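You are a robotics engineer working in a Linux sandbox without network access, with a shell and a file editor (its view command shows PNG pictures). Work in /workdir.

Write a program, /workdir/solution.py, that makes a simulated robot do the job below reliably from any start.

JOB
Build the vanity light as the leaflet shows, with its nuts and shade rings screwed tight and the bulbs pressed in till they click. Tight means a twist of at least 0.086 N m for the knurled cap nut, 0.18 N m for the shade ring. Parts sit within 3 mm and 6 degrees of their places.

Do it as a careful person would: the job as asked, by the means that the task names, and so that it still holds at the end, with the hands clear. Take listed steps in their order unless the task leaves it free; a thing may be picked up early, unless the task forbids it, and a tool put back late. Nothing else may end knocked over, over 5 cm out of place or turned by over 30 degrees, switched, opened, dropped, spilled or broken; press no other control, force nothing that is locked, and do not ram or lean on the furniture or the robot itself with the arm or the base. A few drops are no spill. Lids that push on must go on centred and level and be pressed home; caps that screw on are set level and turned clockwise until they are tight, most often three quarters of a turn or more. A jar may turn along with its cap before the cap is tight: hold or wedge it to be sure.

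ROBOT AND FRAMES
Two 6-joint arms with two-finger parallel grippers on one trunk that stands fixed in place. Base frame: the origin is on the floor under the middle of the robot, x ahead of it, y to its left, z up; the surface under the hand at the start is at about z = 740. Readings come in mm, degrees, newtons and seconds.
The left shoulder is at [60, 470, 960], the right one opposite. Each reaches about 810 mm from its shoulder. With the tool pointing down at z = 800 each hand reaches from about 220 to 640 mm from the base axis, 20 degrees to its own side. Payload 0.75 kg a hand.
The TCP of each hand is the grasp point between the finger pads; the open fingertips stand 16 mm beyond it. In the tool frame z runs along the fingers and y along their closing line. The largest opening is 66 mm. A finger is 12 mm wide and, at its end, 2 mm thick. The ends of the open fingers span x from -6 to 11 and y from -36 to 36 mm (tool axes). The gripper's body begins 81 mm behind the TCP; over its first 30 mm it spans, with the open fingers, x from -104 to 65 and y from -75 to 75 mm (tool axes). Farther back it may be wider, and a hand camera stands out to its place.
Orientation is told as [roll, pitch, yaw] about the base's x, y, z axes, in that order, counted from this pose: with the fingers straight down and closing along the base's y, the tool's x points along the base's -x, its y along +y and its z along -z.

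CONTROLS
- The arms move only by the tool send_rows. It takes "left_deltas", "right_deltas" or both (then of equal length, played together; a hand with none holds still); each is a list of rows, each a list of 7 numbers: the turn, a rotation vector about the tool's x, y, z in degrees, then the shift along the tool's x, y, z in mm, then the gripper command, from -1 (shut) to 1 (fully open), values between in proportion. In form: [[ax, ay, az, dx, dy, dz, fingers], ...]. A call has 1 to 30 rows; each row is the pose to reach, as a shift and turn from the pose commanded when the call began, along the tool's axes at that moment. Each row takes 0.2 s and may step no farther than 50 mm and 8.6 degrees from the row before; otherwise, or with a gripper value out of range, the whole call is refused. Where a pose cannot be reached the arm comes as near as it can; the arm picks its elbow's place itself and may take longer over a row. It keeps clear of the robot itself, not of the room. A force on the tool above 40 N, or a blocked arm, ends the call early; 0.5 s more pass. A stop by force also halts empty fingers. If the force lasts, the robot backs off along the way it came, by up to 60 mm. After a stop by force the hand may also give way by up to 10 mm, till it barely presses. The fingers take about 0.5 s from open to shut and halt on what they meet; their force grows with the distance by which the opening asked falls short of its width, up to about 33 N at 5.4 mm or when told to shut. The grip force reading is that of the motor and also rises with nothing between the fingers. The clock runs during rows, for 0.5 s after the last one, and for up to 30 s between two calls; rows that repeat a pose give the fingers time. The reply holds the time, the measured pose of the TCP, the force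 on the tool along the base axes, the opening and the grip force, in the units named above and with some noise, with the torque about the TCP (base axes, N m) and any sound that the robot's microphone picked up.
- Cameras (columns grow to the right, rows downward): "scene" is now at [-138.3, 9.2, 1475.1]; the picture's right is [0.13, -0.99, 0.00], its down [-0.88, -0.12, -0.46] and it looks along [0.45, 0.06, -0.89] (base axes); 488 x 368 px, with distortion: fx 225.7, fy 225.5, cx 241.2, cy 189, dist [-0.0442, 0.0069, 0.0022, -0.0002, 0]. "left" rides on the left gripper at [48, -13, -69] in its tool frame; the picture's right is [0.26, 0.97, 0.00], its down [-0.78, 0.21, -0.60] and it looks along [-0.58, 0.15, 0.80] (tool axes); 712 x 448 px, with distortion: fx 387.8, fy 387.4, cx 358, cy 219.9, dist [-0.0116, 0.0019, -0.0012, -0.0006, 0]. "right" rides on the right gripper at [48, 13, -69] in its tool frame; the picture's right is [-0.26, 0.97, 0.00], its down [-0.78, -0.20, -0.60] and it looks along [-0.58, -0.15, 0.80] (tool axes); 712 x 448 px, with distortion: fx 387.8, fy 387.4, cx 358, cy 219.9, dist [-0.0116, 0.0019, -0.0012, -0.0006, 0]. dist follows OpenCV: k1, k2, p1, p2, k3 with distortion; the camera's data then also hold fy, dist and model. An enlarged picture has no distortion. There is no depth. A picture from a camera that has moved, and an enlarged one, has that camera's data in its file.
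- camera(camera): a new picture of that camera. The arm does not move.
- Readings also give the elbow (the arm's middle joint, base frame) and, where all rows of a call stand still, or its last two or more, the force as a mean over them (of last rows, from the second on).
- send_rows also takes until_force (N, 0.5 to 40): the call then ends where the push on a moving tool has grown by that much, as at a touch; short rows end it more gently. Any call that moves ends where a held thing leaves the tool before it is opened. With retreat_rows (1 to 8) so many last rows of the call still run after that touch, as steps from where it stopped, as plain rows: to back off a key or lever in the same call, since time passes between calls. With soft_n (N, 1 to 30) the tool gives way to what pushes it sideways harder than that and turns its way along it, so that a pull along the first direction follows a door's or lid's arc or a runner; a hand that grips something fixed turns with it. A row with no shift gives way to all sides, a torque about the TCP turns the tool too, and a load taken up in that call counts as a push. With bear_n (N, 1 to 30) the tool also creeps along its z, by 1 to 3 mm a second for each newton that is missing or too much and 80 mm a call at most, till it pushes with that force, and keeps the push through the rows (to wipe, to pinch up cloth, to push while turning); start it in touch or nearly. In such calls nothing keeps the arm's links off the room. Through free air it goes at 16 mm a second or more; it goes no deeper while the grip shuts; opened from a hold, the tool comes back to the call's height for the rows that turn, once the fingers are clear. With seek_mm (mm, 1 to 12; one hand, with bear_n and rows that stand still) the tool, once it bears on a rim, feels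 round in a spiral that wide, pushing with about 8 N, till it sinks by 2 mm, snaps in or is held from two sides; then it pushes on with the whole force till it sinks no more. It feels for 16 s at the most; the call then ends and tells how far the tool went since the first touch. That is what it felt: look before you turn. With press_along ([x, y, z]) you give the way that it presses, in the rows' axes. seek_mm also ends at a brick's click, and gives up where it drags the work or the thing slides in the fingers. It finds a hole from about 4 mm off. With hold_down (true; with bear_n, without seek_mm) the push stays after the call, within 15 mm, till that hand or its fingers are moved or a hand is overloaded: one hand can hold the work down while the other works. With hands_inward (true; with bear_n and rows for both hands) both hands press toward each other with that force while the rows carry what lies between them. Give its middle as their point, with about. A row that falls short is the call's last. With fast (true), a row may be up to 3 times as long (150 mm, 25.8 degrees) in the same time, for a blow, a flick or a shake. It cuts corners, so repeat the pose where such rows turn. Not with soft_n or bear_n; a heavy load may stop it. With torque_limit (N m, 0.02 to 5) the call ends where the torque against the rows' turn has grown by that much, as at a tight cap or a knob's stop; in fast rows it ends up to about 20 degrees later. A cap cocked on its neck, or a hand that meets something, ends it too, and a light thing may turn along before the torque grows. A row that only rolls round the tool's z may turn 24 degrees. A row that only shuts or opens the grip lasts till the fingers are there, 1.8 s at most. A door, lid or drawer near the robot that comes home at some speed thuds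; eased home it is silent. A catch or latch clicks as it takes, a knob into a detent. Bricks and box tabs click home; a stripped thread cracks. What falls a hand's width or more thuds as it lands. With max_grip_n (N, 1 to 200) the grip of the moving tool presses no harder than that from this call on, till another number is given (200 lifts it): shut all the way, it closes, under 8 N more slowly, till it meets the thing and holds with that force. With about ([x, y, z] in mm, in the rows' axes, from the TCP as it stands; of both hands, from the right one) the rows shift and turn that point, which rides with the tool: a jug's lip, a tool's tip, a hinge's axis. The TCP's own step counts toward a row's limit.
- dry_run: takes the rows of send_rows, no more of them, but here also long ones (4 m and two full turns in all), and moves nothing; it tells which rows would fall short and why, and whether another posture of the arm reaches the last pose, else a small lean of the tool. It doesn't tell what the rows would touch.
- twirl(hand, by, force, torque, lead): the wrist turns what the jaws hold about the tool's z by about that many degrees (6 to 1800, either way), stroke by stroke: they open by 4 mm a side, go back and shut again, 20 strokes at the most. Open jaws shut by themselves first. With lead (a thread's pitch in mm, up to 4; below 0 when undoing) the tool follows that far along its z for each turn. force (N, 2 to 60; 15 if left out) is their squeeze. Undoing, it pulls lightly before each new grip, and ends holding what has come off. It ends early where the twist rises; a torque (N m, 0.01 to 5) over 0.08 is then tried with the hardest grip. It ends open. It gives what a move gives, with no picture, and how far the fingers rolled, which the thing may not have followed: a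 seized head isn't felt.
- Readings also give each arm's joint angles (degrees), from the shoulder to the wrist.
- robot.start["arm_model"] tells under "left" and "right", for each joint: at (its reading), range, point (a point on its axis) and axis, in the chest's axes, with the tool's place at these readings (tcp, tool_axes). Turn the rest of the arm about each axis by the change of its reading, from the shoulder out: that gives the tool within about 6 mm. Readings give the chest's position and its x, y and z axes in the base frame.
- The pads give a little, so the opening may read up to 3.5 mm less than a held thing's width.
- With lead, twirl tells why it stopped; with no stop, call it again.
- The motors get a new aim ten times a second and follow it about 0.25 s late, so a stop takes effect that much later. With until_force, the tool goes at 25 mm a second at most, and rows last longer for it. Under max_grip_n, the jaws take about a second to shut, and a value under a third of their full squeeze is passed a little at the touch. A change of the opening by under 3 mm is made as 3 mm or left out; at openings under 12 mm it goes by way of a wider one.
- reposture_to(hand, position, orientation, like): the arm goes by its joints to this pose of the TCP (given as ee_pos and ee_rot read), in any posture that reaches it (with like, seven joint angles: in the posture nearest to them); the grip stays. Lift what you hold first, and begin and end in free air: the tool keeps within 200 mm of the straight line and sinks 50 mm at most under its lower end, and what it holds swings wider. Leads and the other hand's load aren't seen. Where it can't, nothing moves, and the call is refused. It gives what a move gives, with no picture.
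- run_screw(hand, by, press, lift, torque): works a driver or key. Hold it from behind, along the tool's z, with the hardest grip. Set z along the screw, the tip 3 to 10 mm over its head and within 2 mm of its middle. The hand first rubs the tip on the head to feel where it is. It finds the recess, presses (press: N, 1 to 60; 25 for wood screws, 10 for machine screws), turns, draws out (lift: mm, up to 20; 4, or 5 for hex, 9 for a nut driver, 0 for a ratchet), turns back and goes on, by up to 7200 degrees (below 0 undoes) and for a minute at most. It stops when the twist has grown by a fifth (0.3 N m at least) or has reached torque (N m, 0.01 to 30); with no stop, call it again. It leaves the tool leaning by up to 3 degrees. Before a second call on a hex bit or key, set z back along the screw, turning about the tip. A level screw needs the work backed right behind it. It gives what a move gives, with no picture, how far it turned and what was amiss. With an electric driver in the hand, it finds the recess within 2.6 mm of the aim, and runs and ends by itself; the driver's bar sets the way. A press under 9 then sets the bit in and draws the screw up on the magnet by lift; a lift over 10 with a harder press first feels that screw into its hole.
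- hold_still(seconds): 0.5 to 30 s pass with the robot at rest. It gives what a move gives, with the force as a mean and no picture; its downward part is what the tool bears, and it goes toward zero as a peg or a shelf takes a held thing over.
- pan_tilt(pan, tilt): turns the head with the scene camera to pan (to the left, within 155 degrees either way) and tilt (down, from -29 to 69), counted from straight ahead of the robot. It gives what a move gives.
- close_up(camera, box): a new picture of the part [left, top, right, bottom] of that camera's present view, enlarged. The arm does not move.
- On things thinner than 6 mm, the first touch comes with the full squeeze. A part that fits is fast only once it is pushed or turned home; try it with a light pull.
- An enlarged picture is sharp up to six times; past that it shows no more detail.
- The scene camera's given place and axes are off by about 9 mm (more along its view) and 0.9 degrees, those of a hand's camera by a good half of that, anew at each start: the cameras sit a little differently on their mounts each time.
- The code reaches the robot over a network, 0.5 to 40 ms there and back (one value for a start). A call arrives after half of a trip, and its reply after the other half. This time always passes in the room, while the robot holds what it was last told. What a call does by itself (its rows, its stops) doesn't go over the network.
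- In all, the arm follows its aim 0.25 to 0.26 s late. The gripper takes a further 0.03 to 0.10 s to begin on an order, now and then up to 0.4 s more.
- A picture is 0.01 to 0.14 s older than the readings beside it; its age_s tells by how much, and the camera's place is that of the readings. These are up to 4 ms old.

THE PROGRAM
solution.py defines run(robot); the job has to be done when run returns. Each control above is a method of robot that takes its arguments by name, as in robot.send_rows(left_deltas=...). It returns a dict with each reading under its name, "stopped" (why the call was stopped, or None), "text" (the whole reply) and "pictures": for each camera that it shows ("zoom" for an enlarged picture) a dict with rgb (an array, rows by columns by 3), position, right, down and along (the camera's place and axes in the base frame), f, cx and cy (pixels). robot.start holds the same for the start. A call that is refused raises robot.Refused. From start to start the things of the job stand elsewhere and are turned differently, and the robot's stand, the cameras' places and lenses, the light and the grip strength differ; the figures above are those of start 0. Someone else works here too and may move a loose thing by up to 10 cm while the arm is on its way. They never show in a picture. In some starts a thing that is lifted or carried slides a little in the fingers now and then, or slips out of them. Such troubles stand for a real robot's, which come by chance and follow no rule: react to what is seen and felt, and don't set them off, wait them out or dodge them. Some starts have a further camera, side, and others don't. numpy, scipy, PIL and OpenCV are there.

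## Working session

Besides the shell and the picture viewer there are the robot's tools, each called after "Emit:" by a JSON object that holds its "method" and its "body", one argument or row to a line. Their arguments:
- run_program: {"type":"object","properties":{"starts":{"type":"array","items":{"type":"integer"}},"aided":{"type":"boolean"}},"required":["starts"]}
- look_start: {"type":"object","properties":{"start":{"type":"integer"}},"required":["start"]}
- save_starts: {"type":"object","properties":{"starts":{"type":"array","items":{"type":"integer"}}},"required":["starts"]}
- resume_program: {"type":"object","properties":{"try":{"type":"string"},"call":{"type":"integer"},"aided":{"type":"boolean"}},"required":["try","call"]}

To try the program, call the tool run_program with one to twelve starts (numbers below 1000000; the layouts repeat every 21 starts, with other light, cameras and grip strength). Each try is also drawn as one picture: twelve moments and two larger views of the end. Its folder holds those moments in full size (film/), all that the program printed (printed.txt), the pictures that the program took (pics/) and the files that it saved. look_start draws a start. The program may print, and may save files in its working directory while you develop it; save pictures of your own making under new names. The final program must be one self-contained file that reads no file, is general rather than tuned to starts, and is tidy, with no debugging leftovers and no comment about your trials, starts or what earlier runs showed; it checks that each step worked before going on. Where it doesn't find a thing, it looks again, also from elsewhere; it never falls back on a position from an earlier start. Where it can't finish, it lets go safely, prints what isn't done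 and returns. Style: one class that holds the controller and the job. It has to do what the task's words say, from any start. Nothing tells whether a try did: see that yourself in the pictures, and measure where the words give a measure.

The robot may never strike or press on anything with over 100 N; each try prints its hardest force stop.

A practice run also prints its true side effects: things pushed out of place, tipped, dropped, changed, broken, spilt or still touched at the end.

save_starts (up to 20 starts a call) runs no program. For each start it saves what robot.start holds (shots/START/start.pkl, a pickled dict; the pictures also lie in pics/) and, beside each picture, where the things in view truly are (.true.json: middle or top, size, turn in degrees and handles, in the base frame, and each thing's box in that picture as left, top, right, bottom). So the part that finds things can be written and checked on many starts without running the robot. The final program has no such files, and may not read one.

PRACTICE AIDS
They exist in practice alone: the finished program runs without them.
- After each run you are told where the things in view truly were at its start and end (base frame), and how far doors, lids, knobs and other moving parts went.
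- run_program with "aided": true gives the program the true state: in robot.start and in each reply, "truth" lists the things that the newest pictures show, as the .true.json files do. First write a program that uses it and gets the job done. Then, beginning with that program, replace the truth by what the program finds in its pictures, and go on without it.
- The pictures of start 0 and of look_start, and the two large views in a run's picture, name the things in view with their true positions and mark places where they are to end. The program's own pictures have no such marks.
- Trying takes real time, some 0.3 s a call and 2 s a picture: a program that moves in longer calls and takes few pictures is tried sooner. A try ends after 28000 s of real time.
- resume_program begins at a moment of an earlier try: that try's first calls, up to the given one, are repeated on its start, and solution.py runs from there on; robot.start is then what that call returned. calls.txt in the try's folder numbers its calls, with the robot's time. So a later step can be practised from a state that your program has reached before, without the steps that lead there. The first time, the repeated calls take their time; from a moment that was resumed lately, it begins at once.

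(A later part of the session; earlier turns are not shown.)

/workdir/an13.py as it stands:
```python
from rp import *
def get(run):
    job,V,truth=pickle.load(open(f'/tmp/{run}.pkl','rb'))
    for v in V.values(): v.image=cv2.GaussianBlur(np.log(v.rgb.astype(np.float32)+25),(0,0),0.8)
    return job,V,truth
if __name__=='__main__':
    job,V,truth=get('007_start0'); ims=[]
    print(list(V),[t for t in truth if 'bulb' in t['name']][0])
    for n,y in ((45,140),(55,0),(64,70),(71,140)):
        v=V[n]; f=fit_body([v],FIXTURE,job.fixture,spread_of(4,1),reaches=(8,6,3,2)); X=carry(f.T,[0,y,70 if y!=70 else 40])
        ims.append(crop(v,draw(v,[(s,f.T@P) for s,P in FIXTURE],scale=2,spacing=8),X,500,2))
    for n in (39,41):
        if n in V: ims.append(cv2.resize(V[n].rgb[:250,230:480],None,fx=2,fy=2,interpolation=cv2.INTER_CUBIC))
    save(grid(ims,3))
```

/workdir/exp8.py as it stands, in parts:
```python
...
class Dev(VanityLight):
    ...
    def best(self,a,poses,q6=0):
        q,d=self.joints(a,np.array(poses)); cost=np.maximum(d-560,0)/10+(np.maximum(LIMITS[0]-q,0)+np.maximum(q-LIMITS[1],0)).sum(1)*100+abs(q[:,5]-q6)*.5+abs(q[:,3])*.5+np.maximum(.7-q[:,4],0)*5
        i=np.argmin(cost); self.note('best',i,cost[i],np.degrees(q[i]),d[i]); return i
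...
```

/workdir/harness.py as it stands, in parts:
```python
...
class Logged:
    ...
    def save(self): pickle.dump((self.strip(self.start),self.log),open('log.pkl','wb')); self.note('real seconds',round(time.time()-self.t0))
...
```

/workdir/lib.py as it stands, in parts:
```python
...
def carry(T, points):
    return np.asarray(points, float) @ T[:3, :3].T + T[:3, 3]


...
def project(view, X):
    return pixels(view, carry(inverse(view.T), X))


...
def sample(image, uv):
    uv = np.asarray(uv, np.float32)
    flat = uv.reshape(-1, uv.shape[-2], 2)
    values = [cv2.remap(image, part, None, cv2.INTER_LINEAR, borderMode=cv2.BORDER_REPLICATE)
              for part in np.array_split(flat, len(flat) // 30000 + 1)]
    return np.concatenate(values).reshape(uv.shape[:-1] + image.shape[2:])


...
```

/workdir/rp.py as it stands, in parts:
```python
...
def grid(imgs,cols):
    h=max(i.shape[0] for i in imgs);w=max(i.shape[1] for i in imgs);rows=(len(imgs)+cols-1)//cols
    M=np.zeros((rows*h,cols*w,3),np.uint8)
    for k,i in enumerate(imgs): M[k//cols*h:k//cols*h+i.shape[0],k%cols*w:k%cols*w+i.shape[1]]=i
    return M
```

```bash
cd /workdir && ls /tmp/*.pkl; cat exp3.py | head -30; cat > an26.py <<'EOF'
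from an13 import *
ims=[]
for s in (3,5,9,11,13,19):
    job,V,truth=get(f'008_start{s}'); F=job.fixture
    xs=np.arange(380,-230,-1.5); ys=np.arange(620,-620,-1.5)
    G=carry(F,np.stack(np.broadcast_arrays(xs[:,None],ys[None,:],0.),-1)); out=np.zeros(G.shape,np.uint8); best=np.full(G.shape[:2],1e9)
    for v in V.values():
        if v.zoom and v.T[2,3]>1050:
            u=project(v,G); ok=(u>0).all(-1)&(u<v.size-1).all(-1); d=np.linalg.norm(G-v.T[:3,3],axis=-1); m=ok&(d<best)
            out[m]=sample(v.rgb,u)[m]; best[m]=d[m]
    for x in (-160,180,235): cv2.line(out,(0,int((380-x)/1.5)),(2000,int((380-x)/1.5)),(255,0,0),1)
    for y in (-475,-200,200,475): cv2.line(out,(int((620-y)/1.5),0),(int((620-y)/1.5),2000),(255,0,0),1)
    ims.append(out)
save(grid(ims,2))
EOF
rm -f m1.png; python3 an26.py
```

```text
/tmp/007_start0.pkl
/tmp/008_start10.pkl
/tmp/008_start11.pkl
/tmp/008_start12.pkl
/tmp/008_start13.pkl
/tmp/008_start17.pkl
/tmp/008_start19.pkl
/tmp/008_start3.pkl
/tmp/008_start4.pkl
/tmp/008_start5.pkl
/tmp/008_start6.pkl
/tmp/008_start7.pkl
/tmp/008_start9.pkl
/tmp/exp4_16.pkl
/tmp/exp4_49.pkl
class Dev(VanityLight):
    def tiles(self,arm):
        self.snap(arm)
        for box in ((0,0,364,229),(348,0,712,229),(174,200,538,429)): self.snap(arm,box)
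    def main(self):
        L,R=self.arms
        def at(a,y): return pose([235,y,1100],spins(1,math.radians(7))@spins(2,math.radians(-15*a.side))@DOWN)
        self.jump(L,at(L,700)); self.jump(R,at(R,-60))
        for a in self.arms: self.tiles(a)
        for l,r in ((450,-200),(200,-340)):
            self.follow((L,self.path_through(L,[at(L,l)])),(R,self.path_through(R,[at(R,r)])))
            for a in self.arms: self.tiles(a)
```

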